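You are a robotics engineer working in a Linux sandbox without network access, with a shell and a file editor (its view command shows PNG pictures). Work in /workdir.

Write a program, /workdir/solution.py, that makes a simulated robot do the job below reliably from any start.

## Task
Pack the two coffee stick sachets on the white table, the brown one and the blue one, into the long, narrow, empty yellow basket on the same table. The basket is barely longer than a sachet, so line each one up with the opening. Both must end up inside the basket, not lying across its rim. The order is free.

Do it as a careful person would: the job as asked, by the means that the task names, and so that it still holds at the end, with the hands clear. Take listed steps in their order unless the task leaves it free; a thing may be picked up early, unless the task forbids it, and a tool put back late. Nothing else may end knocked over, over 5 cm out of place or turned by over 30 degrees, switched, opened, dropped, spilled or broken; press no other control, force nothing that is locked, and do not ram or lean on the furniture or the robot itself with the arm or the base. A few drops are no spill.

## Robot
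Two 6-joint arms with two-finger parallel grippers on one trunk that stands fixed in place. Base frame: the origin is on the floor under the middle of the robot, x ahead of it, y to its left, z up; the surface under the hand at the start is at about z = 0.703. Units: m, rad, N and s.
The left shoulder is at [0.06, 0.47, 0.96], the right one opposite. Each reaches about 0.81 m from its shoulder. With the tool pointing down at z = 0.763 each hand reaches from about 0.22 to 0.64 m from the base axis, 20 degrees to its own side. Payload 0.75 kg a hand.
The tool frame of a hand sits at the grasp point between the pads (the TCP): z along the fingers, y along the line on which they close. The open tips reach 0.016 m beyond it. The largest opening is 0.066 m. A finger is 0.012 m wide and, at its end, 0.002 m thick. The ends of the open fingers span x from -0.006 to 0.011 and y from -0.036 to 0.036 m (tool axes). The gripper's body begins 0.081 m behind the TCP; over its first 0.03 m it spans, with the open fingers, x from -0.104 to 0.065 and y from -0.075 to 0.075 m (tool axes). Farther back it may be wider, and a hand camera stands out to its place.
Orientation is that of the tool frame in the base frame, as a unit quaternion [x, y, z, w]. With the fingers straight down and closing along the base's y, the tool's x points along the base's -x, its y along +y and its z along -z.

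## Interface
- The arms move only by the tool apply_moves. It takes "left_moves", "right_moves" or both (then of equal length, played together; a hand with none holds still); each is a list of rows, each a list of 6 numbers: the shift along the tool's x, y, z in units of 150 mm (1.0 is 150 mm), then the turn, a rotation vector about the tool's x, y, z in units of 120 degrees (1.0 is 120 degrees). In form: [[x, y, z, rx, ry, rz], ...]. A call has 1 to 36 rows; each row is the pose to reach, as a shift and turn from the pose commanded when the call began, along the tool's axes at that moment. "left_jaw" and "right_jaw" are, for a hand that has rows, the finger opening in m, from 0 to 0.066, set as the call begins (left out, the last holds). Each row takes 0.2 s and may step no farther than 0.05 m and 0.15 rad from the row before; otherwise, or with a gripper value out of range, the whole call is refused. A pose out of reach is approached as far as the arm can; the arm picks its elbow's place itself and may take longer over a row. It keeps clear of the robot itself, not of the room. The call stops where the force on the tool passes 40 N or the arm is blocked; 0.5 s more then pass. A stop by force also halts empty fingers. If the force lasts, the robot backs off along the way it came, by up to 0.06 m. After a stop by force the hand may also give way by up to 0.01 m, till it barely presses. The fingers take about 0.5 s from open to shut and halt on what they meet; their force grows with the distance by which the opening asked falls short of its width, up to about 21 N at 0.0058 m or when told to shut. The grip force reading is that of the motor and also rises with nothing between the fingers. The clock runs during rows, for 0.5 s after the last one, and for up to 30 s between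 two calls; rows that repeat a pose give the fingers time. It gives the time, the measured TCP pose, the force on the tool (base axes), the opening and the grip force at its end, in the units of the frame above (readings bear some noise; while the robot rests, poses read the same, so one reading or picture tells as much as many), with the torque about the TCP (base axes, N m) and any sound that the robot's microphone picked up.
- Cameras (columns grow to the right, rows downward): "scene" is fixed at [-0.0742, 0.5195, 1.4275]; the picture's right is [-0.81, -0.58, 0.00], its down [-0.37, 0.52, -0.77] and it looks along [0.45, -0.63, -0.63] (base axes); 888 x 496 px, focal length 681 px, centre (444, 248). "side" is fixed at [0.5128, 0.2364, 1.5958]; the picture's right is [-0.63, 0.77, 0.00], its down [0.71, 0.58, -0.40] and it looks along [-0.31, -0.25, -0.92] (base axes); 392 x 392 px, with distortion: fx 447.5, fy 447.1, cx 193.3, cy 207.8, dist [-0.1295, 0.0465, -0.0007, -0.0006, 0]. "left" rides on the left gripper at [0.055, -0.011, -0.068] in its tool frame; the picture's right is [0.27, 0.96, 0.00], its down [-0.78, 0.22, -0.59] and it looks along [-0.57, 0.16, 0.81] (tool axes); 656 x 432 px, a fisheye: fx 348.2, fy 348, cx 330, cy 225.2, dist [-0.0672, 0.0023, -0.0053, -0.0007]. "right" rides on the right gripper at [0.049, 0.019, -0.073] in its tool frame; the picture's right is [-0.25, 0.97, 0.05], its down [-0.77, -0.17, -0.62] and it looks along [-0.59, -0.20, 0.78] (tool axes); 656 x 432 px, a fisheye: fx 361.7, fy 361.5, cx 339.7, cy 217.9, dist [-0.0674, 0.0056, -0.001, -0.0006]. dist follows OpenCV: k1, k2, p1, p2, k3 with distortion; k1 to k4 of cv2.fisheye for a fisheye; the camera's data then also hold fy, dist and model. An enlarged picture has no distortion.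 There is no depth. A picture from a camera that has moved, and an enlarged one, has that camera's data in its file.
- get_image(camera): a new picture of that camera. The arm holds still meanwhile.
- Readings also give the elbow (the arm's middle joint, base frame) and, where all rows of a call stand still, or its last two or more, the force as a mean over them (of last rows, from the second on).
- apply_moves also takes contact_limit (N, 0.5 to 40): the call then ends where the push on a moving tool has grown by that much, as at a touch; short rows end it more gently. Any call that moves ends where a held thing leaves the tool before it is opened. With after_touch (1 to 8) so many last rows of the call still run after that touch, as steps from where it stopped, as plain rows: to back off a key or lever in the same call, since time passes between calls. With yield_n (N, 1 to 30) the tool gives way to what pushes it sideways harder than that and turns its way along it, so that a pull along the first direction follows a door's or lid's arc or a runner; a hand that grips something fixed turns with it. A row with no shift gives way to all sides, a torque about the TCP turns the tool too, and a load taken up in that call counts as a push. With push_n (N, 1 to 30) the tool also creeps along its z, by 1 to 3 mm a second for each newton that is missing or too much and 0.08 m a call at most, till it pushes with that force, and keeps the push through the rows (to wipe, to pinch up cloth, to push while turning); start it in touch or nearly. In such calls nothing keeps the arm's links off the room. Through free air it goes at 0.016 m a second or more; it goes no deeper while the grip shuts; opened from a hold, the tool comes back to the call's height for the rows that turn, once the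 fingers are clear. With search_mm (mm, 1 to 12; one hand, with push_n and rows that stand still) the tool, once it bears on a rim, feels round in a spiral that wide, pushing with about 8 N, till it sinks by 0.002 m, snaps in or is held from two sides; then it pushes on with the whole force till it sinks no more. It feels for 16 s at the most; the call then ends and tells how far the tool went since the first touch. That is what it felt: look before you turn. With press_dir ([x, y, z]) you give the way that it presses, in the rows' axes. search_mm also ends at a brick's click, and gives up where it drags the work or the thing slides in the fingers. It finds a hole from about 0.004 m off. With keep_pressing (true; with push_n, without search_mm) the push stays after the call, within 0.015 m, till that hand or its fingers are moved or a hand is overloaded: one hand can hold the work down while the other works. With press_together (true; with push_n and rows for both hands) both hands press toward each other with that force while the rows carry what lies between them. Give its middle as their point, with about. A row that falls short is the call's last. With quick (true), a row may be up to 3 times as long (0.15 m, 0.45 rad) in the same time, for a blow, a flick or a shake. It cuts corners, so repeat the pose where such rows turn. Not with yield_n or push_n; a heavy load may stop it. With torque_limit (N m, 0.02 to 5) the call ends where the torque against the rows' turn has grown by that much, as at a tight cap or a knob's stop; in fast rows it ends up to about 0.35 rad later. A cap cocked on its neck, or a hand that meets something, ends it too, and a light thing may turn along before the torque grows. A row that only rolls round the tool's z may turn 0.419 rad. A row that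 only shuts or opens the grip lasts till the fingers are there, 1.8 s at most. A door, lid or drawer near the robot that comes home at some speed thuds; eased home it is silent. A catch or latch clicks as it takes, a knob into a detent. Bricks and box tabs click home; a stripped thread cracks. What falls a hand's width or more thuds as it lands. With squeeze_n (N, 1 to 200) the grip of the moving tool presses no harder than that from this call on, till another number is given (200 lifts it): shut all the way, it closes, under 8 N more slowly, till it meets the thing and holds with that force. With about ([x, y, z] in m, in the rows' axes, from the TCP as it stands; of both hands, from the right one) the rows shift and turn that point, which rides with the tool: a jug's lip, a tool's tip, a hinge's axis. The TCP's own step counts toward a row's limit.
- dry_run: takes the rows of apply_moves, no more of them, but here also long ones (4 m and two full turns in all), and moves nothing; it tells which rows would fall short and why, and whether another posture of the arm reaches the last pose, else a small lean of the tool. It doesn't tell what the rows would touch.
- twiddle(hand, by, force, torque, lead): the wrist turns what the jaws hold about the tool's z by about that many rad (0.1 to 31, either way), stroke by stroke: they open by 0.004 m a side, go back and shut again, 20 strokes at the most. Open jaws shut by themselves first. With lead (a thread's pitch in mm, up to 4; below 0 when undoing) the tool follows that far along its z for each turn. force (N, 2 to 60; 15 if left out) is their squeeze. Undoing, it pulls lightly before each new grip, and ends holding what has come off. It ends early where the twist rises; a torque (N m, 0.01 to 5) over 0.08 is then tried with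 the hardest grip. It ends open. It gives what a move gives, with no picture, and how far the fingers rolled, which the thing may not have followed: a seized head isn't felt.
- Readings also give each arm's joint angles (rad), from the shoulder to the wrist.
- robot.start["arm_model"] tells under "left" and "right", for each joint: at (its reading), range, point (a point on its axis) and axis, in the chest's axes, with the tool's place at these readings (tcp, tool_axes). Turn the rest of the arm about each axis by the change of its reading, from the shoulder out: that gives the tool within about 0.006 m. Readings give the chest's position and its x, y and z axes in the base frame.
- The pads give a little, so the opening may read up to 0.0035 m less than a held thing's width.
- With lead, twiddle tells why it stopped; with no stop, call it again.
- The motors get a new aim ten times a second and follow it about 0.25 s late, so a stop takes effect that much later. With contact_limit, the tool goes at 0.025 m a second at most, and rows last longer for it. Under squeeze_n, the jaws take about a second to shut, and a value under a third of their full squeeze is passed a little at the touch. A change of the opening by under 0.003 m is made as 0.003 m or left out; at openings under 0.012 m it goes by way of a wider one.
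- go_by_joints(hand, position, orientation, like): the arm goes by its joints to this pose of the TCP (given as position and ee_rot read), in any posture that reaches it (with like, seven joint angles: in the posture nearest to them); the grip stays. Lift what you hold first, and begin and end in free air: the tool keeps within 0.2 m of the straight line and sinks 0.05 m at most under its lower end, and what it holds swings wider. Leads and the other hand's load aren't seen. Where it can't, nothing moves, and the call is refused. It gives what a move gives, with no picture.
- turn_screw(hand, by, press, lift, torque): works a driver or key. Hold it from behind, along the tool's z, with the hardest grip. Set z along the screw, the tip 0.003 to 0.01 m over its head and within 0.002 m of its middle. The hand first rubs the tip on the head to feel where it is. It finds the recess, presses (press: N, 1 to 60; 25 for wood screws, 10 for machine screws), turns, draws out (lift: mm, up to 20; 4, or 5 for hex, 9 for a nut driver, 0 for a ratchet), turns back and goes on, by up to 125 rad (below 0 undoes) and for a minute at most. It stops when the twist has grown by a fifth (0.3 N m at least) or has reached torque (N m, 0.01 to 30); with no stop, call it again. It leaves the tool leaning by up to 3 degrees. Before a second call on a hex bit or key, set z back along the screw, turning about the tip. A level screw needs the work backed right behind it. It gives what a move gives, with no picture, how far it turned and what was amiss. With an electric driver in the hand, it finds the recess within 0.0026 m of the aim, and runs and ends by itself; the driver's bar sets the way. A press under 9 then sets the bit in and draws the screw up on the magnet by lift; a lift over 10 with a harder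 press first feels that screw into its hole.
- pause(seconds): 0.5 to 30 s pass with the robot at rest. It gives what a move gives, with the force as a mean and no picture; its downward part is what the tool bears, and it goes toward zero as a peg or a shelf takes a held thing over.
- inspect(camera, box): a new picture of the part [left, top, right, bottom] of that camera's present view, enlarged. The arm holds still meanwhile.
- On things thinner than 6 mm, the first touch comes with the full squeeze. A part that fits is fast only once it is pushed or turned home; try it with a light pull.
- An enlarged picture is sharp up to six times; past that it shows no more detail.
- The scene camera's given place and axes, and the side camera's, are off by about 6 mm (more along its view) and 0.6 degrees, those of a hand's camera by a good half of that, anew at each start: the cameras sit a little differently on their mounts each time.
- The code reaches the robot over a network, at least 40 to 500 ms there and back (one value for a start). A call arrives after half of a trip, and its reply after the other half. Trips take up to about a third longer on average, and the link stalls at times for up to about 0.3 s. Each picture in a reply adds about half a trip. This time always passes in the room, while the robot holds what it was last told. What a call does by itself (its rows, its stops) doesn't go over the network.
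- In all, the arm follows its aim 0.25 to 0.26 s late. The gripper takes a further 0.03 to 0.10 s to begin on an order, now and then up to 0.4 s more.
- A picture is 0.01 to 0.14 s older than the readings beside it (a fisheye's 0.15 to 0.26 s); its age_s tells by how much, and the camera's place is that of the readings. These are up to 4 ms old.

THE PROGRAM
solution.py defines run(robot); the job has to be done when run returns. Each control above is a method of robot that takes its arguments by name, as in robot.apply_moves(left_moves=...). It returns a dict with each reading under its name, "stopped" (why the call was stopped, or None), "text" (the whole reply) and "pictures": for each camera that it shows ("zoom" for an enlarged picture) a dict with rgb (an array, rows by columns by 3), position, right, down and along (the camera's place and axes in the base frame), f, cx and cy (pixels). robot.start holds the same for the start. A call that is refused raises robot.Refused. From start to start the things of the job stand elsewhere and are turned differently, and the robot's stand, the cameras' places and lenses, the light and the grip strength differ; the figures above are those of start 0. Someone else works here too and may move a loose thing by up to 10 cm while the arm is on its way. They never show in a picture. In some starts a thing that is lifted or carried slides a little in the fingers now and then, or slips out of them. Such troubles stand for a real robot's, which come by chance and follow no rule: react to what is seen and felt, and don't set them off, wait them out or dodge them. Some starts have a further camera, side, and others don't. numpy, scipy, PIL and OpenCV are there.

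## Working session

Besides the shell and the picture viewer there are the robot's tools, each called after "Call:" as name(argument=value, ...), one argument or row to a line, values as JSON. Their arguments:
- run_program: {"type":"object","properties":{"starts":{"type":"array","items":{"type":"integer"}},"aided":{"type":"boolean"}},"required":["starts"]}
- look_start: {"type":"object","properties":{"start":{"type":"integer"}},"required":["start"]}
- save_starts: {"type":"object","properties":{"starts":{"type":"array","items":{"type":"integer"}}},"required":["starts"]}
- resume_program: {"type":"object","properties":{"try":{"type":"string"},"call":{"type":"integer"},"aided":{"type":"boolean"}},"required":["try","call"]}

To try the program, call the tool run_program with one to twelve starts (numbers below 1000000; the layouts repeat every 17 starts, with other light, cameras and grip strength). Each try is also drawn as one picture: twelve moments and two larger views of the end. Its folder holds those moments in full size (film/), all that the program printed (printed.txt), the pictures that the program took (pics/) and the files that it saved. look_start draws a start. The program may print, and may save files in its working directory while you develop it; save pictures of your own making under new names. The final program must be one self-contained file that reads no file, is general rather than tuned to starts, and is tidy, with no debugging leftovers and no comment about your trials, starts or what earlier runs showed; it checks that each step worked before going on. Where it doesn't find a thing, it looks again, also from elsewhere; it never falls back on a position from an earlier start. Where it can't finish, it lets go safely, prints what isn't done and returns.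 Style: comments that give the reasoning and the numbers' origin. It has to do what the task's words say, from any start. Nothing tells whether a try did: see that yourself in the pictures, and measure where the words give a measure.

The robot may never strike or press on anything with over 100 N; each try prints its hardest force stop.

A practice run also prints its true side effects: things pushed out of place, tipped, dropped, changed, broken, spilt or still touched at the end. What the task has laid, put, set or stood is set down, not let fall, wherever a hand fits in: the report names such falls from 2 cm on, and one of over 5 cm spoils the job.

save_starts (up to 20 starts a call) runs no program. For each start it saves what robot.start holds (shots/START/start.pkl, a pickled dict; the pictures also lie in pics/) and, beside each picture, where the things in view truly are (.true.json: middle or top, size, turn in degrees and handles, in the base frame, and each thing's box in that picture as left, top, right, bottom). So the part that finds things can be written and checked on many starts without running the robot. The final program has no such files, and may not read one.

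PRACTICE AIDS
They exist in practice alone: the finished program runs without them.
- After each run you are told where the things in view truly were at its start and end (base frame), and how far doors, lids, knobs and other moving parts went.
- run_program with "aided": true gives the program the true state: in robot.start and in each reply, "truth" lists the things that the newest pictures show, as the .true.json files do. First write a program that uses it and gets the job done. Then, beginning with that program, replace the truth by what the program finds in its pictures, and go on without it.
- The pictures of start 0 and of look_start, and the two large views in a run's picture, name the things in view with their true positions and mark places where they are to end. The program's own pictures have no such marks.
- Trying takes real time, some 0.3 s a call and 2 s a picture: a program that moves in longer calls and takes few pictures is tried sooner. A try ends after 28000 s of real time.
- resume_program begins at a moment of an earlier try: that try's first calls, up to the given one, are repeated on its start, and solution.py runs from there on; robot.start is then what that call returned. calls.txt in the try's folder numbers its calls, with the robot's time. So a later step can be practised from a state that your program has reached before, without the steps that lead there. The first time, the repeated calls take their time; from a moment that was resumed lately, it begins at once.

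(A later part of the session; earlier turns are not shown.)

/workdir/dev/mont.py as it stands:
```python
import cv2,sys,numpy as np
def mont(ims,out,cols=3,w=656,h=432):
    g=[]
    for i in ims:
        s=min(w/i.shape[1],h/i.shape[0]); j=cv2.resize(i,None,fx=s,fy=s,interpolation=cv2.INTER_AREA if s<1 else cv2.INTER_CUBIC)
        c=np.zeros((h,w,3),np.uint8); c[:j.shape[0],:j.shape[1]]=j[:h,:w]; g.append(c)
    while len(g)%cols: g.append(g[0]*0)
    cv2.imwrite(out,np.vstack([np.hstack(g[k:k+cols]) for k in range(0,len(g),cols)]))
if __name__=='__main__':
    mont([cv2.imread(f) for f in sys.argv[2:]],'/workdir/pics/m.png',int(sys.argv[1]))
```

Call:
run_program(
  starts=[19,20,21,22,24,25,26,29,30,31,32,33],
  aided=true,
)

```text
start 19: the program ran to its end; ended at 71 s after 49 calls; force stops 0; side effects: none; picture: runs/006_start19/film.png
truly, at the start (base frame, m): coffee stick middle [0.394, 0.073, 0.72], turned 93.0 degrees; yellow basket middle [0.402, -0.048, 0.732], turned -177.0 degrees; coffee stick middle [0.393, 0.127, 0.72], turned 93.0 degrees; green noodle cooker cook key middle [0.389, -0.179, 0.96], slid to -0.0 (shut 0.0, open 0.003); green noodle cooker water key middle [0.384, -0.234, 0.96], slid to -0.0 (shut 0.0, open 0.003); green noodle cooker stop key middle [0.38, -0.288, 0.96], slid to -0.0 (shut 0.0, open 0.003); green noodle cooker middle [0.404, -0.235, 0.829], turned -95.0 degrees; green noodle cooker tank middle [0.55, -0.247, 0.848], turned -95.0 degrees; blue plate middle [0.394, 0.1, 0.71], turned -177.0 degrees; bowl lid carton middle [0.662, 0.057, 1.1], turned 175.0 degrees; napkin box middle [0.672, 0.056, 0.853], turned 175.0 degrees; paper cup carton middle [0.696, -0.267, 0.965], turned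 -95.0 degrees; bag with spare napkins middle [0.622, 0.054, 1.299]; kettle switch middle [0.388, -0.519, 0.974], turned to 0.0 degrees (shut 0.0, open 14.0); electric kettle middle [0.465, -0.505, 1.027], turned -170.0 degrees; kettle base middle [0.49, -0.501, 0.948], turned -170.0 degrees
truly, at the end (base frame, m): coffee stick middle [0.394, 0.073, 0.72], turned 93.0 degrees; yellow basket middle [0.402, -0.048, 0.732], turned -177.0 degrees; coffee stick middle [0.393, 0.127, 0.72], turned 93.0 degrees; blue plate middle [0.394, 0.1, 0.71], turned -177.0 degrees; green noodle cooker middle [0.404, -0.235, 0.829], turned -95.0 degrees; green noodle cooker stop key middle [0.38, -0.288, 0.96], slid to -0.0 (shut 0.0, open 0.003); green noodle cooker water key middle [0.384, -0.234, 0.96], slid to -0.0 (shut 0.0, open 0.003); green noodle cooker cook key middle [0.389, -0.179, 0.96], slid to -0.0 (shut 0.0, open 0.003); green noodle cooker tank middle [0.55, -0.247, 0.848], turned -95.0 degrees; napkin box middle [0.672, 0.056, 0.853], turned 175.0 degrees; green noodle cooker cord middle [0.696, -0.132, 0.713]; kettle lid middle [0.487, -0.502, 1.106], turned to -0.0 degrees (shut 0.0, open 82.0); electric kettle middle [0.465, -0.505, 1.027], turned -170.0 degrees; kettle base middle [0.49, -0.501, 0.948], turned -170.0 degrees; bowl lid carton middle [0.662, 0.057, 1.1], turned 175.0 degrees; green noodle cooker plug middle [0.8, -0.135, 0.8], turned -95.0 degrees
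truly, parts that move: green noodle cooker cook key slides from 0 (shut) to 3 (open) mm: -0 at the start, -0 to -0 on the way, -0 at the end; green noodle cooker water key slides from 0 (shut) to 3 (open) mm: -0 at the start, -0 to -0 on the way, -0 at the end; green noodle cooker stop key slides from 0 (shut) to 3 (open) mm: -0 at the start, -0 to -0 on the way, -0 at the end; kettle switch turns from 0 (shut) to 14 (open) degrees: 0 at the start, 0 to 0 on the way, 0 at the end; kettle lid turns from 0 (shut) to 82 (open) degrees: -0 at the start, -0 to -0 on the way, -0 at the end

start 20: the program ran to its end; ended at 71 s after 51 calls; force stops 0; side effects: none; picture: runs/006_start20/film.png
truly, at the start (base frame, m): coffee stick middle [0.392, 0.131, 0.713], turned 74.0 degrees; yellow basket middle [0.399, -0.049, 0.725], turned 178.0 degrees; coffee stick middle [0.382, 0.089, 0.712], turned 79.0 degrees; green noodle cooker cook key middle [0.391, -0.161, 0.953], slid to -0.0 (shut 0.0, open 0.003); green noodle cooker water key middle [0.387, -0.216, 0.953], slid to -0.0 (shut 0.0, open 0.003); green noodle cooker stop key middle [0.383, -0.271, 0.953], slid to -0.0 (shut 0.0, open 0.003); bowl lid carton middle [0.662, 0.078, 1.088], turned 176.0 degrees; green noodle cooker middle [0.407, -0.217, 0.821], turned -94.0 degrees; blue plate middle [0.383, 0.105, 0.703], turned 164.0 degrees; napkin box middle [0.671, 0.078, 0.839], turned 176.0 degrees; bag with spare napkins middle [0.621, 0.074, 1.294]; green noodle cooker tank middle [0.553, -0.227, 0.84], turned -94.0 degrees
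truly, at the end (base frame, m): coffee stick middle [0.392, 0.131, 0.713], turned 74.0 degrees; yellow basket middle [0.316, -0.033, 0.725], turned 177.0 degrees; coffee stick middle [0.382, 0.089, 0.712], turned 79.0 degrees; blue plate middle [0.383, 0.105, 0.703], turned 164.0 degrees; green noodle cooker middle [0.407, -0.217, 0.821], turned -94.0 degrees; green noodle cooker cook key middle [0.391, -0.161, 0.953], slid to -0.0 (shut 0.0, open 0.003); green noodle cooker stop key middle [0.383, -0.271, 0.953], slid to -0.0 (shut 0.0, open 0.003); green noodle cooker water key middle [0.387, -0.216, 0.953], slid to -0.0 (shut 0.0, open 0.003); green noodle cooker tank middle [0.553, -0.227, 0.84], turned -94.0 degrees; napkin box middle [0.671, 0.078, 0.839], turned 176.0 degrees; green noodle cooker cord middle [0.698, -0.111, 0.706]; kettle switch middle [0.394, -0.501, 0.967], turned to 0.0 degrees (shut 0.0, open 14.0); kettle lid middle [0.493, -0.483, 1.098], turned to -0.0 degrees (shut 0.0, open 82.0); electric kettle middle [0.471, -0.486, 1.02], turned -169.0 degrees; bowl lid carton middle [0.662, 0.078, 1.088], turned 176.0 degrees; paper cup carton middle [0.699, -0.245, 0.957], turned -94.0 degrees
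truly, parts that move: green noodle cooker cook key slides from 0 (shut) to 3 (open) mm: -0 at the start, -0 to -0 on the way, -0 at the end; green noodle cooker water key slides from 0 (shut) to 3 (open) mm: -0 at the start, -0 to -0 on the way, -0 at the end; green noodle cooker stop key slides from 0 (shut) to 3 (open) mm: -0 at the start, -0 to -0 on the way, -0 at the end; kettle switch turns from 0 (shut) to 14 (open) degrees: 0 at the start, 0 to 0 on the way, 0 at the end; kettle lid turns from 0 (shut) to 82 (open) degrees: -0 at the start, -0 to -0 on the way, -0 at the end

start 21: the program ran to its end; ended at 63 s after 44 calls; force stops 0; side effects: none; picture: runs/006_start21/film.png
truly, at the start (base frame, m): coffee stick middle [0.351, 0.205, 0.731], turned -66.0 degrees; yellow basket middle [0.44, 0.058, 0.738], turned 12.0 degrees; coffee stick middle [0.344, 0.209, 0.723], turned 130.0 degrees; green noodle cooker cook key middle [0.405, -0.095, 0.966], slid to -0.0 (shut 0.0, open 0.003); green noodle cooker water key middle [0.409, -0.15, 0.966], slid to -0.0 (shut 0.0, open 0.003); green noodle cooker stop key middle [0.413, -0.205, 0.966], slid to -0.0 (shut 0.0, open 0.003); green noodle cooker middle [0.429, -0.148, 0.834], turned -86.0 degrees; green noodle cooker tank middle [0.574, -0.138, 0.853], turned -86.0 degrees; blue plate middle [0.346, 0.203, 0.717], turned -170.0 degrees; bowl lid carton middle [0.639, 0.18, 1.101], turned -176.0 degrees; napkin box middle [0.648, 0.181, 0.852], turned -176.0 degrees; blackout curtain middle [0.32, 0.697, 1.232], its own corners [[0.759, 0.726, 0.055], [-0.085, 0.668, 0.05], [-0.123, 0.665, 2.416], [0.722, 0.726, 2.422]], 1% lying open; paper cup carton middle [0.722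, -0.135, 0.948], turned -86.0 degrees; bag with spare napkins middle [0.599, 0.171, 1.307]; green noodle cooker cord middle [0.701, -0.002, 0.719]; kettle switch middle [0.456, -0.432, 0.98], turned to 0.0 degrees (shut 0.0, open 14.0)
truly, at the end (base frame, m): coffee stick middle [0.351, 0.205, 0.731], turned -66.0 degrees; yellow basket middle [0.376, 0.011, 0.738], turned 12.0 degrees; coffee stick middle [0.344, 0.209, 0.723], turned 130.0 degrees; blue plate middle [0.346, 0.203, 0.717], turned -170.0 degrees; green noodle cooker middle [0.429, -0.148, 0.834], turned -86.0 degrees; napkin box middle [0.648, 0.181, 0.852], turned -176.0 degrees; green noodle cooker cook key middle [0.405, -0.095, 0.966], slid to -0.0 (shut 0.0, open 0.003); green noodle cooker stop key middle [0.413, -0.205, 0.966], slid to -0.0 (shut 0.0, open 0.003); green noodle cooker water key middle [0.409, -0.15, 0.966], slid to -0.0 (shut 0.0, open 0.003); green noodle cooker tank middle [0.574, -0.138, 0.853], turned -86.0 degrees; green noodle cooker cord middle [0.701, -0.002, 0.719]; kettle switch middle [0.456, -0.432, 0.98], turned to 0.0 degrees (shut 0.0, open 14.0); bowl lid carton middle [0.639, 0.18, 1.101], turned -176.0 degrees; electric kettle middle [0.53, -0.406, 1.033], turned -161.0 degrees; kettle lid middle [0.551, -0.399, 1.111], turned to -0.0 degrees (shut 0.0, open 82.0); paper cup carton middle [0.722, -0.135, 0.948], turned -86.0 degrees
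truly, parts that move: green noodle cooker cook key slides from 0 (shut) to 3 (open) mm: -0 at the start, -0 to -0 on the way, -0 at the end; green noodle cooker water key slides from 0 (shut) to 3 (open) mm: -0 at the start, -0 to -0 on the way, -0 at the end; green noodle cooker stop key slides from 0 (shut) to 3 (open) mm: -0 at the start, -0 to -0 on the way, -0 at the end; kettle switch turns from 0 (shut) to 14 (open) degrees: 0 at the start, 0 to 0 on the way, 0 at the end; kettle lid turns from 0 (shut) to 82 (open) degrees: -0 at the start, -0 to -0 on the way, -0 at the end

start 22: the program ran to its end; ended at 66 s after 44 calls; force stops 0; side effects: none; picture: runs/006_start22/film.png
truly, at the start (base frame, m): coffee stick middle [0.382, 0.171, 0.722], turned -109.0 degrees; yellow basket middle [0.365, -0.003, 0.731], turned 177.0 degrees; coffee stick middle [0.385, 0.191, 0.717], turned -113.0 degrees; green noodle cooker cook key middle [0.436, -0.132, 0.963], slid to -0.0 (shut 0.0, open 0.003); green noodle cooker water key middle [0.437, -0.187, 0.963], slid to -0.0 (shut 0.0, open 0.003); green noodle cooker stop key middle [0.439, -0.242, 0.963], slid to -0.0 (shut 0.0, open 0.003); blue plate middle [0.383, 0.183, 0.713], turned 162.0 degrees; green noodle cooker middle [0.457, -0.187, 0.831], turned -88.0 degrees; bowl lid carton middle [0.681, 0.132, 1.113], turned -178.0 degrees; napkin box middle [0.692, 0.132, 0.858], turned -178.0 degrees; green noodle cooker tank middle [0.603, -0.183, 0.85], turned -88.0 degrees; blackout curtain middle [0.387, 0.663, 1.229], its own corners [[0.826, 0.672, 0.052], [-0.019, 0.652, 0.047], [-0.057, 0.651, 2.413], [0.79, 0.674, 2.419]], 1% lying open; bag with spare napkins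 middle [0.642, 0.123, 1.317]
truly, at the end (base frame, m): coffee stick middle [0.382, 0.171, 0.722], turned -109.0 degrees; yellow basket middle [0.365, -0.003, 0.731], turned 177.0 degrees; coffee stick middle [0.385, 0.191, 0.717], turned -113.0 degrees; blue plate middle [0.383, 0.183, 0.713], turned 162.0 degrees; green noodle cooker middle [0.457, -0.187, 0.831], turned -88.0 degrees; green noodle cooker cook key middle [0.436, -0.132, 0.963], slid to -0.0 (shut 0.0, open 0.003); green noodle cooker stop key middle [0.439, -0.242, 0.963], slid to -0.0 (shut 0.0, open 0.003); green noodle cooker water key middle [0.437, -0.187, 0.963], slid to -0.0 (shut 0.0, open 0.003); green noodle cooker tank middle [0.603, -0.183, 0.85], turned -88.0 degrees; napkin box middle [0.692, 0.132, 0.858], turned -178.0 degrees; kettle switch middle [0.472, -0.471, 0.977], turned to 0.0 degrees (shut 0.0, open 14.0); green noodle cooker cord middle [0.736, -0.053, 0.716]; electric kettle middle [0.547, -0.449, 1.03], turned -163.0 degrees; kettle lid middle [0.569, -0.443, 1.108], turned to -0.0 degrees (shut 0.0, open 82.0); black tea box middle [0.468, -0.572, 0.953], turned -163.0 degrees; kettle base middle [0.572, -0.441, 0.95], turned -163.0 degrees
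truly, parts that move: green noodle cooker cook key slides from 0 (shut) to 3 (open) mm: -0 at the start, -0 to -0 on the way, -0 at the end; green noodle cooker water key slides from 0 (shut) to 3 (open) mm: -0 at the start, -0 to -0 on the way, -0 at the end; green noodle cooker stop key slides from 0 (shut) to 3 (open) mm: -0 at the start, -0 to -0 on the way, -0 at the end; kettle switch turns from 0 (shut) to 14 (open) degrees: 0 at the start, 0 to 0 on the way, 0 at the end; kettle lid turns from 0 (shut) to 82 (open) degrees: -0 at the start, -0 to -0 on the way, -0 at the end

start 24: the program ran to its end; ended at 72 s after 54 calls; force stops 0; side effects: none; picture: runs/006_start24/film.png
truly, at the start (base frame, m): coffee stick middle [0.434, 0.095, 0.725], turned 99.0 degrees; yellow basket middle [0.413, -0.016, 0.736], turned -10.0 degrees; coffee stick middle [0.425, 0.149, 0.725], turned 99.0 degrees; green noodle cooker cook key middle [0.452, -0.152, 0.967], slid to -0.0 (shut 0.0, open 0.003); green noodle cooker water key middle [0.449, -0.207, 0.967], slid to -0.0 (shut 0.0, open 0.003); green noodle cooker stop key middle [0.446, -0.262, 0.967], slid to -0.0 (shut 0.0, open 0.003); green noodle cooker middle [0.469, -0.208, 0.835], turned -93.0 degrees; blue plate middle [0.429, 0.122, 0.716], turned -171.0 degrees; green noodle cooker tank middle [0.615, -0.216, 0.854], turned -93.0 degrees; bowl lid carton middle [0.717, 0.092, 1.091], turned 177.0 degrees; kettle switch middle [0.461, -0.493, 0.981], turned to 0.0 degrees (shut 0.0, open 14.0); electric kettle middle [0.538, -0.476, 1.034], turned -168.0 degrees; paper cup carton middle [0.762, -0.231, 0.975], turned -93.0 degrees; kettle base middle [0.563, -0.471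, 0.954], turned -168.0 degrees
truly, at the end (base frame, m): coffee stick middle [0.434, 0.095, 0.725], turned 99.0 degrees; yellow basket middle [0.413, -0.016, 0.736], turned -10.0 degrees; coffee stick middle [0.425, 0.149, 0.725], turned 99.0 degrees; blue plate middle [0.429, 0.122, 0.716], turned -171.0 degrees; green noodle cooker middle [0.469, -0.208, 0.835], turned -93.0 degrees; green noodle cooker cook key middle [0.452, -0.152, 0.967], slid to -0.0 (shut 0.0, open 0.003); green noodle cooker stop key middle [0.446, -0.262, 0.967], slid to -0.0 (shut 0.0, open 0.003); green noodle cooker water key middle [0.449, -0.207, 0.967], slid to -0.0 (shut 0.0, open 0.003); green noodle cooker tank middle [0.615, -0.216, 0.854], turned -93.0 degrees; napkin box middle [0.727, 0.091, 0.851], turned 177.0 degrees; kettle switch middle [0.461, -0.493, 0.981], turned to 0.0 degrees (shut 0.0, open 14.0); green noodle cooker cord middle [0.758, -0.096, 0.72]; electric kettle middle [0.538, -0.476, 1.034], turned -168.0 degrees; kettle lid middle [0.56, -0.472, 1.112], turned to -0.0 degrees (shut 0.0, open 82.0); black tea box middle [0.432, -0.583, 0.956], turned -176.0 degrees; bowl lid carton middle [0.717, 0.092, 1.091], turned 177.0 degrees
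truly, parts that move: green noodle cooker cook key slides from 0 (shut) to 3 (open) mm: -0 at the start, -0 to -0 on the way, -0 at the end; green noodle cooker water key slides from 0 (shut) to 3 (open) mm: -0 at the start, -0 to -0 on the way, -0 at the end; green noodle cooker stop key slides from 0 (shut) to 3 (open) mm: -0 at the start, -0 to -0 on the way, -0 at the end; kettle switch turns from 0 (shut) to 14 (open) degrees: 0 at the start, 0 to 0 on the way, 0 at the end; kettle lid turns from 0 (shut) to 82 (open) degrees: -0 at the start, -0 to -0 on the way, -0 at the end

start 25: the program ran to its end; ended at 68 s after 47 calls; force stops 0; side effects: none; picture: runs/006_start25/film.png
truly, at the start (base frame, m): coffee stick middle [0.445, 0.155, 0.728], turned 84.0 degrees; yellow basket middle [0.435, -0.047, 0.739], turned 5.0 degrees; coffee stick middle [0.438, 0.101, 0.728], turned 84.0 degrees; green noodle cooker cook key middle [0.452, -0.167, 0.969], slid to -0.0 (shut 0.0, open 0.003); green noodle cooker water key middle [0.45, -0.222, 0.969], slid to -0.0 (shut 0.0, open 0.003); green noodle cooker stop key middle [0.448, -0.277, 0.969], slid to -0.0 (shut 0.0, open 0.003); green noodle cooker middle [0.47, -0.223, 0.837], turned -92.0 degrees; blue plate middle [0.442, 0.128, 0.718], turned 174.0 degrees; green noodle cooker tank middle [0.616, -0.229, 0.856], turned -92.0 degrees; bowl lid carton middle [0.714, 0.08, 1.097], turned 178.0 degrees; napkin box middle [0.724, 0.08, 0.853], turned 178.0 degrees; bag with spare napkins middle [0.674, 0.076, 1.301]
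truly, at the end (base frame, m): coffee stick middle [0.445, 0.155, 0.728], turned 84.0 degrees; yellow basket middle [0.435, -0.047, 0.739], turned 5.0 degrees; coffee stick middle [0.438, 0.101, 0.728], turned 84.0 degrees; green noodle cooker stop key middle [0.448, -0.277, 0.969], slid to -0.0 (shut 0.0, open 0.003); green noodle cooker water key middle [0.45, -0.222, 0.969], slid to -0.0 (shut 0.0, open 0.003); green noodle cooker cook key middle [0.452, -0.167, 0.969], slid to -0.0 (shut 0.0, open 0.003); blue plate middle [0.442, 0.128, 0.718], turned 174.0 degrees; bulk barley tea box middle [0.44, 0.368, 0.568], turned -92.0 degrees; kettle switch middle [0.465, -0.507, 0.983], turned to 0.0 degrees (shut 0.0, open 14.0); green noodle cooker middle [0.47, -0.223, 0.837], turned -92.0 degrees; electric kettle middle [0.542, -0.49, 1.036], turned -167.0 degrees; kettle lid middle [0.564, -0.486, 1.114], turned to -0.0 degrees (shut 0.0, open 82.0); black tea box middle [0.443, -0.611, 0.958], turned -166.0 degrees; kettle base middle [0.567, -0.485, 0.956], turned -167.0 degrees
truly, parts that move: green noodle cooker cook key slides from 0 (shut) to 3 (open) mm: -0 at the start, -0 to -0 on the way, -0 at the end; green noodle cooker water key slides from 0 (shut) to 3 (open) mm: -0 at the start, -0 to -0 on the way, -0 at the end; green noodle cooker stop key slides from 0 (shut) to 3 (open) mm: -0 at the start, -0 to -0 on the way, -0 at the end; kettle switch turns from 0 (shut) to 14 (open) degrees: 0 at the start, 0 to 0 on the way, 0 at the end; kettle lid turns from 0 (shut) to 82 (open) degrees: -0 at the start, -0 to -0 on the way, -0 at the end

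start 26: the program ran to its end; ended at 45 s after 34 calls; force stops 0; side effects: none; picture: runs/006_start26/film.png
truly, at the start (base frame, m): coffee stick middle [0.376, 0.26, 0.725], turned 82.0 degrees; yellow basket middle [0.421, 0.071, 0.739], turned 9.0 degrees; coffee stick middle [0.362, 0.249, 0.733], turned -48.0 degrees; green noodle cooker cook key middle [0.439, -0.052, 0.97], slid to -0.0 (shut 0.0, open 0.003); green noodle cooker water key middle [0.446, -0.106, 0.97], slid to -0.0 (shut 0.0, open 0.003); green noodle cooker stop key middle [0.452, -0.161, 0.97], slid to -0.0 (shut 0.0, open 0.003); green noodle cooker middle [0.466, -0.104, 0.838], turned -83.0 degrees; blue plate middle [0.375, 0.253, 0.72], turned 172.0 degrees; green noodle cooker tank middle [0.611, -0.087, 0.857], turned -83.0 degrees; bowl lid carton middle [0.661, 0.233, 1.101], turned -173.0 degrees; blackout curtain middle [0.321, 0.736, 1.236], its own corners [[0.758, 0.784, 0.059], [-0.083, 0.689, 0.054], [-0.12, 0.685, 2.419], [0.721, 0.782, 2.426]], 1% lying open; napkin box middle [0.671, 0.234, 0.857], turned -173.0 degrees; bag with spare napkins middle [0.622, 0.222, 1.302]
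truly, at the end (base frame, m): coffee stick middle [0.376, 0.26, 0.725], turned 82.0 degrees; yellow basket middle [0.421, 0.071, 0.739], turned 9.0 degrees; coffee stick middle [0.362, 0.249, 0.733], turned -48.0 degrees; blue plate middle [0.375, 0.253, 0.72], turned 172.0 degrees; green noodle cooker middle [0.466, -0.104, 0.838], turned -83.0 degrees; green noodle cooker cook key middle [0.439, -0.052, 0.97], slid to -0.0 (shut 0.0, open 0.003); green noodle cooker water key middle [0.446, -0.106, 0.97], slid to -0.0 (shut 0.0, open 0.003); green noodle cooker tank middle [0.611, -0.087, 0.857], turned -83.0 degrees; green noodle cooker stop key middle [0.452, -0.161, 0.97], slid to -0.0 (shut 0.0, open 0.003); napkin box middle [0.671, 0.234, 0.857], turned -173.0 degrees; green noodle cooker cord middle [0.732, 0.054, 0.722]; kettle switch middle [0.505, -0.386, 0.984], turned to 0.0 degrees (shut 0.0, open 14.0); paper cup carton middle [0.758, -0.078, 0.94], turned -83.0 degrees; bowl lid carton middle [0.661, 0.233, 1.101], turned -173.0 degrees; kettle lid middle [0.599, -0.349, 1.115], turned to -0.0 degrees (shut 0.0, open 82.0); electric kettle middle [0.578, -0.357, 1.037], turned -158.0 degrees
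truly, parts that move: green noodle cooker cook key slides from 0 (shut) to 3 (open) mm: -0 at the start, -0 to -0 on the way, -0 at the end; green noodle cooker water key slides from 0 (shut) to 3 (open) mm: -0 at the start, -0 to -0 on the way, -0 at the end; green noodle cooker stop key slides from 0 (shut) to 3 (open) mm: -0 at the start, -0 to -0 on the way, -0 at the end; kettle lid turns from 0 (shut) to 82 (open) degrees: -0 at the start, -0 to -0 on the way, -0 at the end; kettle switch turns from 0 (shut) to 14 (open) degrees: 0 at the start, 0 to 0 on the way, 0 at the end

start 29: the program ran to its end; ended at 45 s after 38 calls; force stops 0; side effects: none; picture: runs/006_start29/film.png
truly, at the start (base frame, m): coffee stick middle [0.395, 0.166, 0.727], turned -101.0 degrees; yellow basket middle [0.361, 0.029, 0.735], turned -177.0 degrees; coffee stick middle [0.398, 0.182, 0.723], turned -101.0 degrees; green noodle cooker cook key middle [0.404, -0.108, 0.967], slid to -0.0 (shut 0.0, open 0.003); green noodle cooker water key middle [0.402, -0.163, 0.967], slid to -0.0 (shut 0.0, open 0.003); green noodle cooker stop key middle [0.401, -0.218, 0.967], slid to -0.0 (shut 0.0, open 0.003); bowl lid carton middle [0.665, 0.141, 1.103], turned 178.0 degrees; green noodle cooker middle [0.422, -0.163, 0.835], turned -92.0 degrees; bag with spare napkins middle [0.626, 0.136, 1.309]; blue plate middle [0.397, 0.175, 0.716], turned 169.0 degrees; green noodle cooker tank middle [0.568, -0.168, 0.854], turned -92.0 degrees; napkin box middle [0.676, 0.141, 0.854], turned 178.0 degrees; blackout curtain middle [0.404, 0.689, 1.233], its own corners [[0.843, 0.671, 0.056], [-0.002, 0.703, 0.051], [-0.04, 0.704, 2.417], [0.807, 0.676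, 2.423]], 1% lying open
truly, at the end (base frame, m): coffee stick middle [0.395, 0.166, 0.727], turned -101.0 degrees; yellow basket middle [0.361, 0.029, 0.735], turned -177.0 degrees; coffee stick middle [0.398, 0.182, 0.723], turned -101.0 degrees; blue plate middle [0.397, 0.175, 0.716], turned 169.0 degrees; green noodle cooker middle [0.422, -0.163, 0.835], turned -92.0 degrees; green noodle cooker cook key middle [0.404, -0.108, 0.967], slid to -0.0 (shut 0.0, open 0.003); green noodle cooker stop key middle [0.401, -0.218, 0.967], slid to -0.0 (shut 0.0, open 0.003); green noodle cooker water key middle [0.402, -0.163, 0.967], slid to -0.0 (shut 0.0, open 0.003); green noodle cooker tank middle [0.568, -0.168, 0.854], turned -92.0 degrees; kettle switch middle [0.42, -0.448, 0.981], turned to 0.0 degrees (shut 0.0, open 14.0); napkin box middle [0.676, 0.141, 0.854], turned 178.0 degrees; black tea box middle [0.382, -0.53, 0.957], turned 178.0 degrees; electric kettle middle [0.496, -0.43, 1.034], turned -167.0 degrees; kettle lid middle [0.518, -0.426, 1.112], turned to -0.0 degrees (shut 0.0, open 82.0); green noodle cooker cord middle [0.709, -0.047, 0.72]; kettle base middle [0.521, -0.424, 0.954], turned -167.0 degrees
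truly, parts that move: green noodle cooker cook key slides from 0 (shut) to 3 (open) mm: -0 at the start, -0 to -0 on the way, -0 at the end; green noodle cooker water key slides from 0 (shut) to 3 (open) mm: -0 at the start, -0 to -0 on the way, -0 at the end; green noodle cooker stop key slides from 0 (shut) to 3 (open) mm: -0 at the start, -0 to -0 on the way, -0 at the end; kettle switch turns from 0 (shut) to 14 (open) degrees: 0 at the start, 0 to 0 on the way, 0 at the end; kettle lid turns from 0 (shut) to 82 (open) degrees: -0 at the start, -0 to -0 on the way, -0 at the end

start 30: the program ran to its end; ended at 64 s after 52 calls; force stops 0; side effects: none; picture: runs/006_start30/film.png
truly, at the start (base frame, m): coffee stick middle [0.362, 0.243, 0.713], turned -110.0 degrees; yellow basket middle [0.405, 0.071, 0.719], turned 1.0 degrees; coffee stick middle [0.361, 0.244, 0.706], turned -96.0 degrees; green noodle cooker cook key middle [0.433, -0.074, 0.95], slid to -0.0 (shut 0.0, open 0.003); green noodle cooker water key middle [0.438, -0.128, 0.95], slid to -0.0 (shut 0.0, open 0.003); green noodle cooker stop key middle [0.444, -0.183, 0.95], slid to -0.0 (shut 0.0, open 0.003); green noodle cooker middle [0.458, -0.126, 0.819], turned -84.0 degrees; blue plate middle [0.361, 0.237, 0.7], turned 174.0 degrees; green noodle cooker tank middle [0.603, -0.112, 0.838], turned -84.0 degrees; bowl lid carton middle [0.658, 0.208, 1.1], turned -174.0 degrees; napkin box middle [0.668, 0.209, 0.844], turned -174.0 degrees; blackout curtain middle [0.325, 0.716, 1.217], its own corners [[0.762, 0.757, 0.039], [-0.08, 0.675, 0.035], [-0.117, 0.671, 2.4], [0.726, 0.757, 2.407]], 1% lying open; bulk barley tea box middle [0.347,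 0.455, 0.55], turned -84.0 degrees
truly, at the end (base frame, m): coffee stick middle [0.362, 0.243, 0.713], turned -110.0 degrees; yellow basket middle [0.405, 0.071, 0.719], turned 1.0 degrees; coffee stick middle [0.361, 0.244, 0.706], turned -96.0 degrees; blue plate middle [0.361, 0.237, 0.7], turned 174.0 degrees; green noodle cooker middle [0.458, -0.126, 0.819], turned -84.0 degrees; green noodle cooker cook key middle [0.433, -0.074, 0.95], slid to -0.0 (shut 0.0, open 0.003); green noodle cooker water key middle [0.438, -0.128, 0.95], slid to -0.0 (shut 0.0, open 0.003); green noodle cooker stop key middle [0.444, -0.183, 0.95], slid to -0.0 (shut 0.0, open 0.003); napkin box middle [0.668, 0.209, 0.844], turned -174.0 degrees; green noodle cooker tank middle [0.603, -0.112, 0.838], turned -84.0 degrees; green noodle cooker cord middle [0.726, 0.028, 0.703]; kettle switch middle [0.494, -0.408, 0.964], turned to 0.0 degrees (shut 0.0, open 14.0); black tea box middle [0.468, -0.495, 0.94], turned -174.0 degrees; kettle lid middle [0.588, -0.373, 1.096], turned to -0.0 degrees (shut 0.0, open 82.0); electric kettle middle [0.567, -0.381, 1.017], turned -159.0 degrees; bowl lid carton middle [0.658, 0.208, 1.1], turned -174.0 degrees
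truly, parts that move: green noodle cooker cook key slides from 0 (shut) to 3 (open) mm: -0 at the start, -0 to -0 on the way, -0 at the end; green noodle cooker water key slides from 0 (shut) to 3 (open) mm: -0 at the start, -0 to -0 on the way, -0 at the end; green noodle cooker stop key slides from 0 (shut) to 3 (open) mm: -0 at the start, -0 to -0 on the way, -0 at the end; kettle switch turns from 0 (shut) to 14 (open) degrees: 0 at the start, 0 to 0 on the way, 0 at the end; kettle lid turns from 0 (shut) to 82 (open) degrees: -0 at the start, -0 to -0 on the way, -0 at the end

start 31: the program ran to its end; ended at 54 s after 46 calls; force stops 0; side effects: none; picture: runs/006_start31/film.png
truly, at the start (base frame, m): coffee stick middle [0.349, 0.2, 0.715], turned -92.0 degrees; yellow basket middle [0.368, 0.028, 0.724], turned -174.0 degrees; coffee stick middle [0.349, 0.215, 0.709], turned -43.0 degrees; green noodle cooker cook key middle [0.373, -0.1, 0.955], slid to -0.0 (shut 0.0, open 0.003); green noodle cooker water key middle [0.373, -0.155, 0.955], slid to -0.0 (shut 0.0, open 0.003); green noodle cooker stop key middle [0.374, -0.21, 0.955], slid to -0.0 (shut 0.0, open 0.003); green noodle cooker middle [0.393, -0.155, 0.823], turned -90.0 degrees; blue plate middle [0.348, 0.207, 0.705], turned -170.0 degrees; green noodle cooker tank middle [0.539, -0.154, 0.842], turned -90.0 degrees; bowl lid carton middle [0.625, 0.158, 1.095], turned -180.0 degrees; napkin box middle [0.635, 0.158, 0.848], turned -180.0 degrees; blackout curtain middle [0.343, 0.696, 1.221], its own corners [[0.783, 0.695, 0.044], [-0.063, 0.695, 0.039], [-0.101, 0.695, 2.405], [0.746, 0.698, 2.411]], 1% lying open; bag with spare napkins middle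 [0.585, 0.152, 1.292]; paper cup carton middle [0.687, -0.162, 0.947], turned -90.0 degrees; bulk barley tea box middle [0.339, 0.434, 0.554], turned -90.0 degrees
truly, at the end (base frame, m): coffee stick middle [0.349, 0.2, 0.715], turned -92.0 degrees; yellow basket middle [0.368, 0.028, 0.724], turned -174.0 degrees; coffee stick middle [0.349, 0.215, 0.709], turned -43.0 degrees; blue plate middle [0.348, 0.207, 0.705], turned -170.0 degrees; green noodle cooker middle [0.393, -0.155, 0.823], turned -90.0 degrees; green noodle cooker stop key middle [0.374, -0.21, 0.955], slid to -0.0 (shut 0.0, open 0.003); green noodle cooker cook key middle [0.373, -0.1, 0.955], slid to -0.0 (shut 0.0, open 0.003); green noodle cooker water key middle [0.373, -0.155, 0.955], slid to -0.0 (shut 0.0, open 0.003); green noodle cooker tank middle [0.539, -0.154, 0.842], turned -90.0 degrees; napkin box middle [0.635, 0.158, 0.848], turned -180.0 degrees; kettle switch middle [0.401, -0.439, 0.969], turned to 0.0 degrees (shut 0.0, open 14.0); green noodle cooker cord middle [0.676, -0.028, 0.708]; kettle lid middle [0.498, -0.414, 1.1], turned to -0.0 degrees (shut 0.0, open 82.0); electric kettle middle [0.477, -0.419, 1.022], turned -165.0 degrees; black tea box middle [0.367, -0.522, 0.946], turned 0.0 degrees; kettle base middle [0.502, -0.412, 0.942], turned -165.0 degrees
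truly, parts that move: green noodle cooker cook key slides from 0 (shut) to 3 (open) mm: -0 at the start, -0 to -0 on the way, -0 at the end; green noodle cooker water key slides from 0 (shut) to 3 (open) mm: -0 at the start, -0 to -0 on the way, -0 at the end; green noodle cooker stop key slides from 0 (shut) to 3 (open) mm: -0 at the start, -0 to -0 on the way, -0 at the end; kettle switch turns from 0 (shut) to 14 (open) degrees: 0 at the start, 0 to 0 on the way, 0 at the end; kettle lid turns from 0 (shut) to 82 (open) degrees: -0 at the start, -0 to -0 on the way, -0 at the end

start 32: the program ran to its end; ended at 84 s after 49 calls; force stops 0; side effects: none; picture: runs/006_start32/film.png
truly, at the start (base frame, m): coffee stick middle [0.438, 0.096, 0.717], turned -101.0 degrees; yellow basket middle [0.505, -0.058, 0.73], turned -166.0 degrees; coffee stick middle [0.442, 0.117, 0.712], turned -101.0 degrees; green noodle cooker cook key middle [0.457, -0.177, 0.962], slid to -0.0 (shut 0.0, open 0.003); green noodle cooker water key middle [0.457, -0.232, 0.962], slid to -0.0 (shut 0.0, open 0.003); green noodle cooker stop key middle [0.457, -0.287, 0.962], slid to -0.0 (shut 0.0, open 0.003); green noodle cooker middle [0.477, -0.232, 0.831], turned -90.0 degrees; blue plate middle [0.441, 0.115, 0.713], turned 169.0 degrees; green noodle cooker tank middle [0.623, -0.232, 0.85], turned -90.0 degrees; bowl lid carton middle [0.711, 0.081, 1.075], turned 180.0 degrees; bag with spare napkins middle [0.67, 0.074, 1.277]; napkin box middle [0.72, 0.081, 0.839], turned 180.0 degrees; blackout curtain middle [0.43, 0.62, 1.229], its own corners [[0.87, 0.616, 0.052], [0.024, 0.62, 0.047], [-0.014, 0.62, 2.412], [0.833, 0.62, 2.419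]], 1% lying open
truly, at the end (base frame, m): coffee stick middle [0.402, 0.127, 0.717], turned -122.0 degrees; yellow basket middle [0.532, -0.014, 0.73], turned -165.0 degrees; coffee stick middle [0.413, 0.144, 0.712], turned -122.0 degrees; blue plate middle [0.412, 0.144, 0.713], turned 148.0 degrees; green noodle cooker middle [0.477, -0.232, 0.831], turned -90.0 degrees; green noodle cooker cook key middle [0.457, -0.177, 0.962], slid to -0.0 (shut 0.0, open 0.003); green noodle cooker water key middle [0.457, -0.232, 0.962], slid to -0.0 (shut 0.0, open 0.003); green noodle cooker stop key middle [0.457, -0.287, 0.962], slid to -0.0 (shut 0.0, open 0.003); napkin box middle [0.72, 0.081, 0.839], turned 180.0 degrees; green noodle cooker tank middle [0.623, -0.232, 0.85], turned -90.0 degrees; kettle switch middle [0.484, -0.516, 0.976], turned to 0.0 degrees (shut 0.0, open 14.0); bowl lid carton middle [0.711, 0.081, 1.075], turned 180.0 degrees; bulk barley tea box middle [0.439, 0.377, 0.562], turned -99.0 degrees; electric kettle middle [0.559, -0.496, 1.029], turned -165.0 degrees; kettle lid middle [0.581, -0.491, 1.108], turned to -0.0 degrees (shut 0.0, open 82.0)
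truly, parts that move: green noodle cooker cook key slides from 0 (shut) to 3 (open) mm: -0 at the start, -0 to -0 on the way, -0 at the end; green noodle cooker water key slides from 0 (shut) to 3 (open) mm: -0 at the start, -0 to -0 on the way, -0 at the end; green noodle cooker stop key slides from 0 (shut) to 3 (open) mm: -0 at the start, -0 to -0 on the way, -0 at the end; kettle switch turns from 0 (shut) to 14 (open) degrees: 0 at the start, 0 to 0 on the way, 0 at the end; kettle lid turns from 0 (shut) to 82 (open) degrees: -0 at the start, -0 to -0 on the way, -0 at the end

start 33: the program ran to its end; ended at 58 s after 50 calls; force stops 0; side effects: none; picture: runs/006_start33/film.png
truly, at the start (base frame, m): coffee stick middle [0.366, 0.181, 0.728], turned 87.0 degrees; yellow basket middle [0.471, 0.022, 0.734], turned 20.0 degrees; coffee stick middle [0.375, 0.167, 0.722], turned -18.0 degrees; green noodle cooker cook key middle [0.428, -0.103, 0.965], slid to -0.0 (shut 0.0, open 0.003); green noodle cooker water key middle [0.434, -0.157, 0.965], slid to -0.0 (shut 0.0, open 0.003); green noodle cooker stop key middle [0.439, -0.212, 0.965], slid to -0.0 (shut 0.0, open 0.003); bowl lid carton middle [0.653, 0.179, 1.089], turned -174.0 degrees; green noodle cooker middle [0.454, -0.155, 0.834], turned -84.0 degrees; blue plate middle [0.367, 0.175, 0.715], turned 178.0 degrees; napkin box middle [0.663, 0.18, 0.849], turned -174.0 degrees; blackout curtain middle [0.321, 0.687, 1.232], its own corners [[0.758, 0.728, 0.054], [-0.084, 0.646, 0.05], [-0.121, 0.642, 2.415], [0.722, 0.728, 2.422]], 1% lying open; bag with spare napkins middle [0.615, 0.169, 1.289]; green noodle cooker tank middle [0.599, -0.141, 0.853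], turned -84.0 degrees
truly, at the end (base frame, m): coffee stick middle [0.366, 0.181, 0.728], turned 87.0 degrees; yellow basket middle [0.418, 0.042, 0.734], turned 19.0 degrees; coffee stick middle [0.375, 0.167, 0.722], turned -18.0 degrees; blue plate middle [0.367, 0.175, 0.715], turned 178.0 degrees; green noodle cooker middle [0.454, -0.155, 0.834], turned -84.0 degrees; green noodle cooker cook key middle [0.428, -0.103, 0.965], slid to -0.0 (shut 0.0, open 0.003); green noodle cooker tank middle [0.599, -0.141, 0.853], turned -84.0 degrees; napkin box middle [0.663, 0.18, 0.849], turned -174.0 degrees; green noodle cooker water key middle [0.434, -0.157, 0.965], slid to -0.0 (shut 0.0, open 0.003); green noodle cooker cord middle [0.722, -0.001, 0.718]; green noodle cooker stop key middle [0.439, -0.212, 0.965], slid to -0.0 (shut 0.0, open 0.003); kettle switch middle [0.489, -0.438, 0.979], turned to 0.0 degrees (shut 0.0, open 14.0); paper cup carton middle [0.746, -0.133, 0.941], turned -84.0 degrees; bowl lid carton middle [0.653, 0.179, 1.089], turned -174.0 degrees; black tea box middle [0.463, -0.524, 0.956], turned -174.0 degrees; electric kettle middle [0.562, -0.41, 1.032], turned -159.0 degrees
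truly, parts that move: green noodle cooker cook key slides from 0 (shut) to 3 (open) mm: -0 at the start, -0 to -0 on the way, -0 at the end; green noodle cooker water key slides from 0 (shut) to 3 (open) mm: -0 at the start, -0 to -0 on the way, -0 at the end; green noodle cooker stop key slides from 0 (shut) to 3 (open) mm: -0 at the start, -0 to -0 on the way, -0 at the end; kettle switch turns from 0 (shut) to 14 (open) degrees: 0 at the start, 0 to 0 on the way, 0 at the end
```

```bash
cd /workdir && cat > dev/data.py <<'E'
import pickle,glob,numpy as np,cv2,sys,re
sys.path.insert(0,'/workdir/dev')
from mont import mont
np.set_printoptions(precision=3, suppress=True, linewidth=220)
RUNS=sorted(glob.glob('/workdir/runs/003_*')+glob.glob('/workdir/runs/006_*'),key=lambda s:int(s.split('start')[1]))
def views(run,cam='left'):
    L=pickle.load(open(run+'/log.pkl','rb')); out=[]; last=L[0][2]
    for n,k,r in L[1:]:
        if 'left_position' in r: last=r
        if cam in r.get('pictures',{}): out.append((r['pictures'][cam],last,r.get('truth')))
    return L[0][2],out
E
cat > dev/t1.py <<'E'
from data import *
def balance(rgb):
    im=cv2.GaussianBlur(rgb.astype(np.float32),(0,0),0.8)
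    s=im[::3,::3].reshape(-1,3); s=s[(s.min(1)>0.55*np.percentile(s.min(1),97))&(s.max(1)<250)]
    t=np.log(s[:,2]/s[:,0]); ok=np.abs(t)<0.35; s=s[ok];t=t[ok]
    h,e=np.histogram(t,70,(-.35,.35)); h=np.convolve(h,[1,2,3,2,1],'same')
    pk=[i for i in range(1,69) if h[i]>=h[max(0,i-3):i+4].max() and h[i]>0.25*h.max()]
    w=np.median(s[np.abs(t-e[pk[0]]-.005)<0.02],axis=0)
    return im*(w.mean()/w),w
ims=[]
for run in RUNS:
    st,V=views(run); H=np.zeros((256,256)); H2=np.zeros((256,256)); ws=[]
    for p,_,_ in V:
        im,w=balance(p['rgb']); ws.append('%d/%.2f'%(w.mean(),np.log(w[2]/w[0]))); s=im.reshape(-1,3)
        H+=np.histogram2d(s[:,0],s[:,2],256,[(0,256)]*2)[0]
        s=s[s.max(1)>35]; n=s.sum(1)+60
        H2+=np.histogram2d((s[:,0]-s[:,1])/n,(s[:,2]-s[:,1])/n,256,[(-.4,.4),(-.5,.3)])[0]
    print(run[-7:],' '.join(ws))
    for h in (H,H2):
        g=cv2.applyColorMap(np.clip(np.log1p(h)*30,0,255).astype(np.uint8),cv2.COLORMAP_INFERNO); g[::32]=80; g[:,::32]=80; ims.append(g)
mont(ims,'/workdir/pics/m.png',6,256,256)
E
cd dev && python3 t1.py
```

```text
_start0 210/-0.03 214/-0.03 213/-0.03 205/-0.02 234/-0.02 202/-0.03 213/-0.03 202/-0.04
_start6 190/-0.10 178/-0.11 195/-0.11 188/-0.11 187/-0.11 185/-0.11 175/-0.26 181/-0.10
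start11 222/-0.10 220/-0.10 202/-0.10 212/-0.10 220/-0.10 232/-0.10 214/-0.10 200/-0.10
start19 222/-0.10 221/-0.12 223/-0.13 217/-0.12 216/-0.12 208/-0.12 199/-0.12 222/-0.12
start20 187/-0.01 181/-0.01 167/-0.02 167/-0.02 157/-0.02 175/-0.01 171/-0.02 180/-0.01
start21 167/-0.14 231/-0.09 217/-0.09 224/0.04 232/-0.09 231/-0.09 218/-0.10 223/-0.10
start22 230/-0.06 194/-0.06 215/-0.06 200/-0.07 225/-0.07 197/-0.06 191/-0.08 174/-0.09
start24 173/-0.08 173/-0.07 161/-0.08 170/-0.07 165/-0.08 162/-0.08 153/-0.10 158/-0.09
start25 197/-0.10 205/-0.10 196/-0.10 179/-0.10 203/-0.11 193/-0.10 182/-0.12 186/-0.10
start26 210/0.07 203/0.07 191/0.07 194/0.07 208/0.07 199/0.07 189/0.06 184/-0.15
start29 196/-0.08 191/-0.09 188/-0.09 196/-0.09 178/-0.09 215/-0.09 193/-0.09 192/-0.09
start30 213/-0.01 214/-0.01 198/-0.01 212/-0.01 208/-0.01 199/-0.02 198/-0.03 173/-0.24
start31 203/-0.03 214/-0.03 198/-0.03 182/-0.03 193/-0.03 202/-0.03 199/-0.03 126/-0.13
start32 184/-0.07 176/-0.06 197/-0.07 184/-0.06 195/-0.07 192/-0.07 161/-0.07 176/-0.07
start33 217/-0.11 216/-0.11 205/-0.11 227/-0.11 226/-0.11 213/-0.11 208/-0.12 210/-0.11
```

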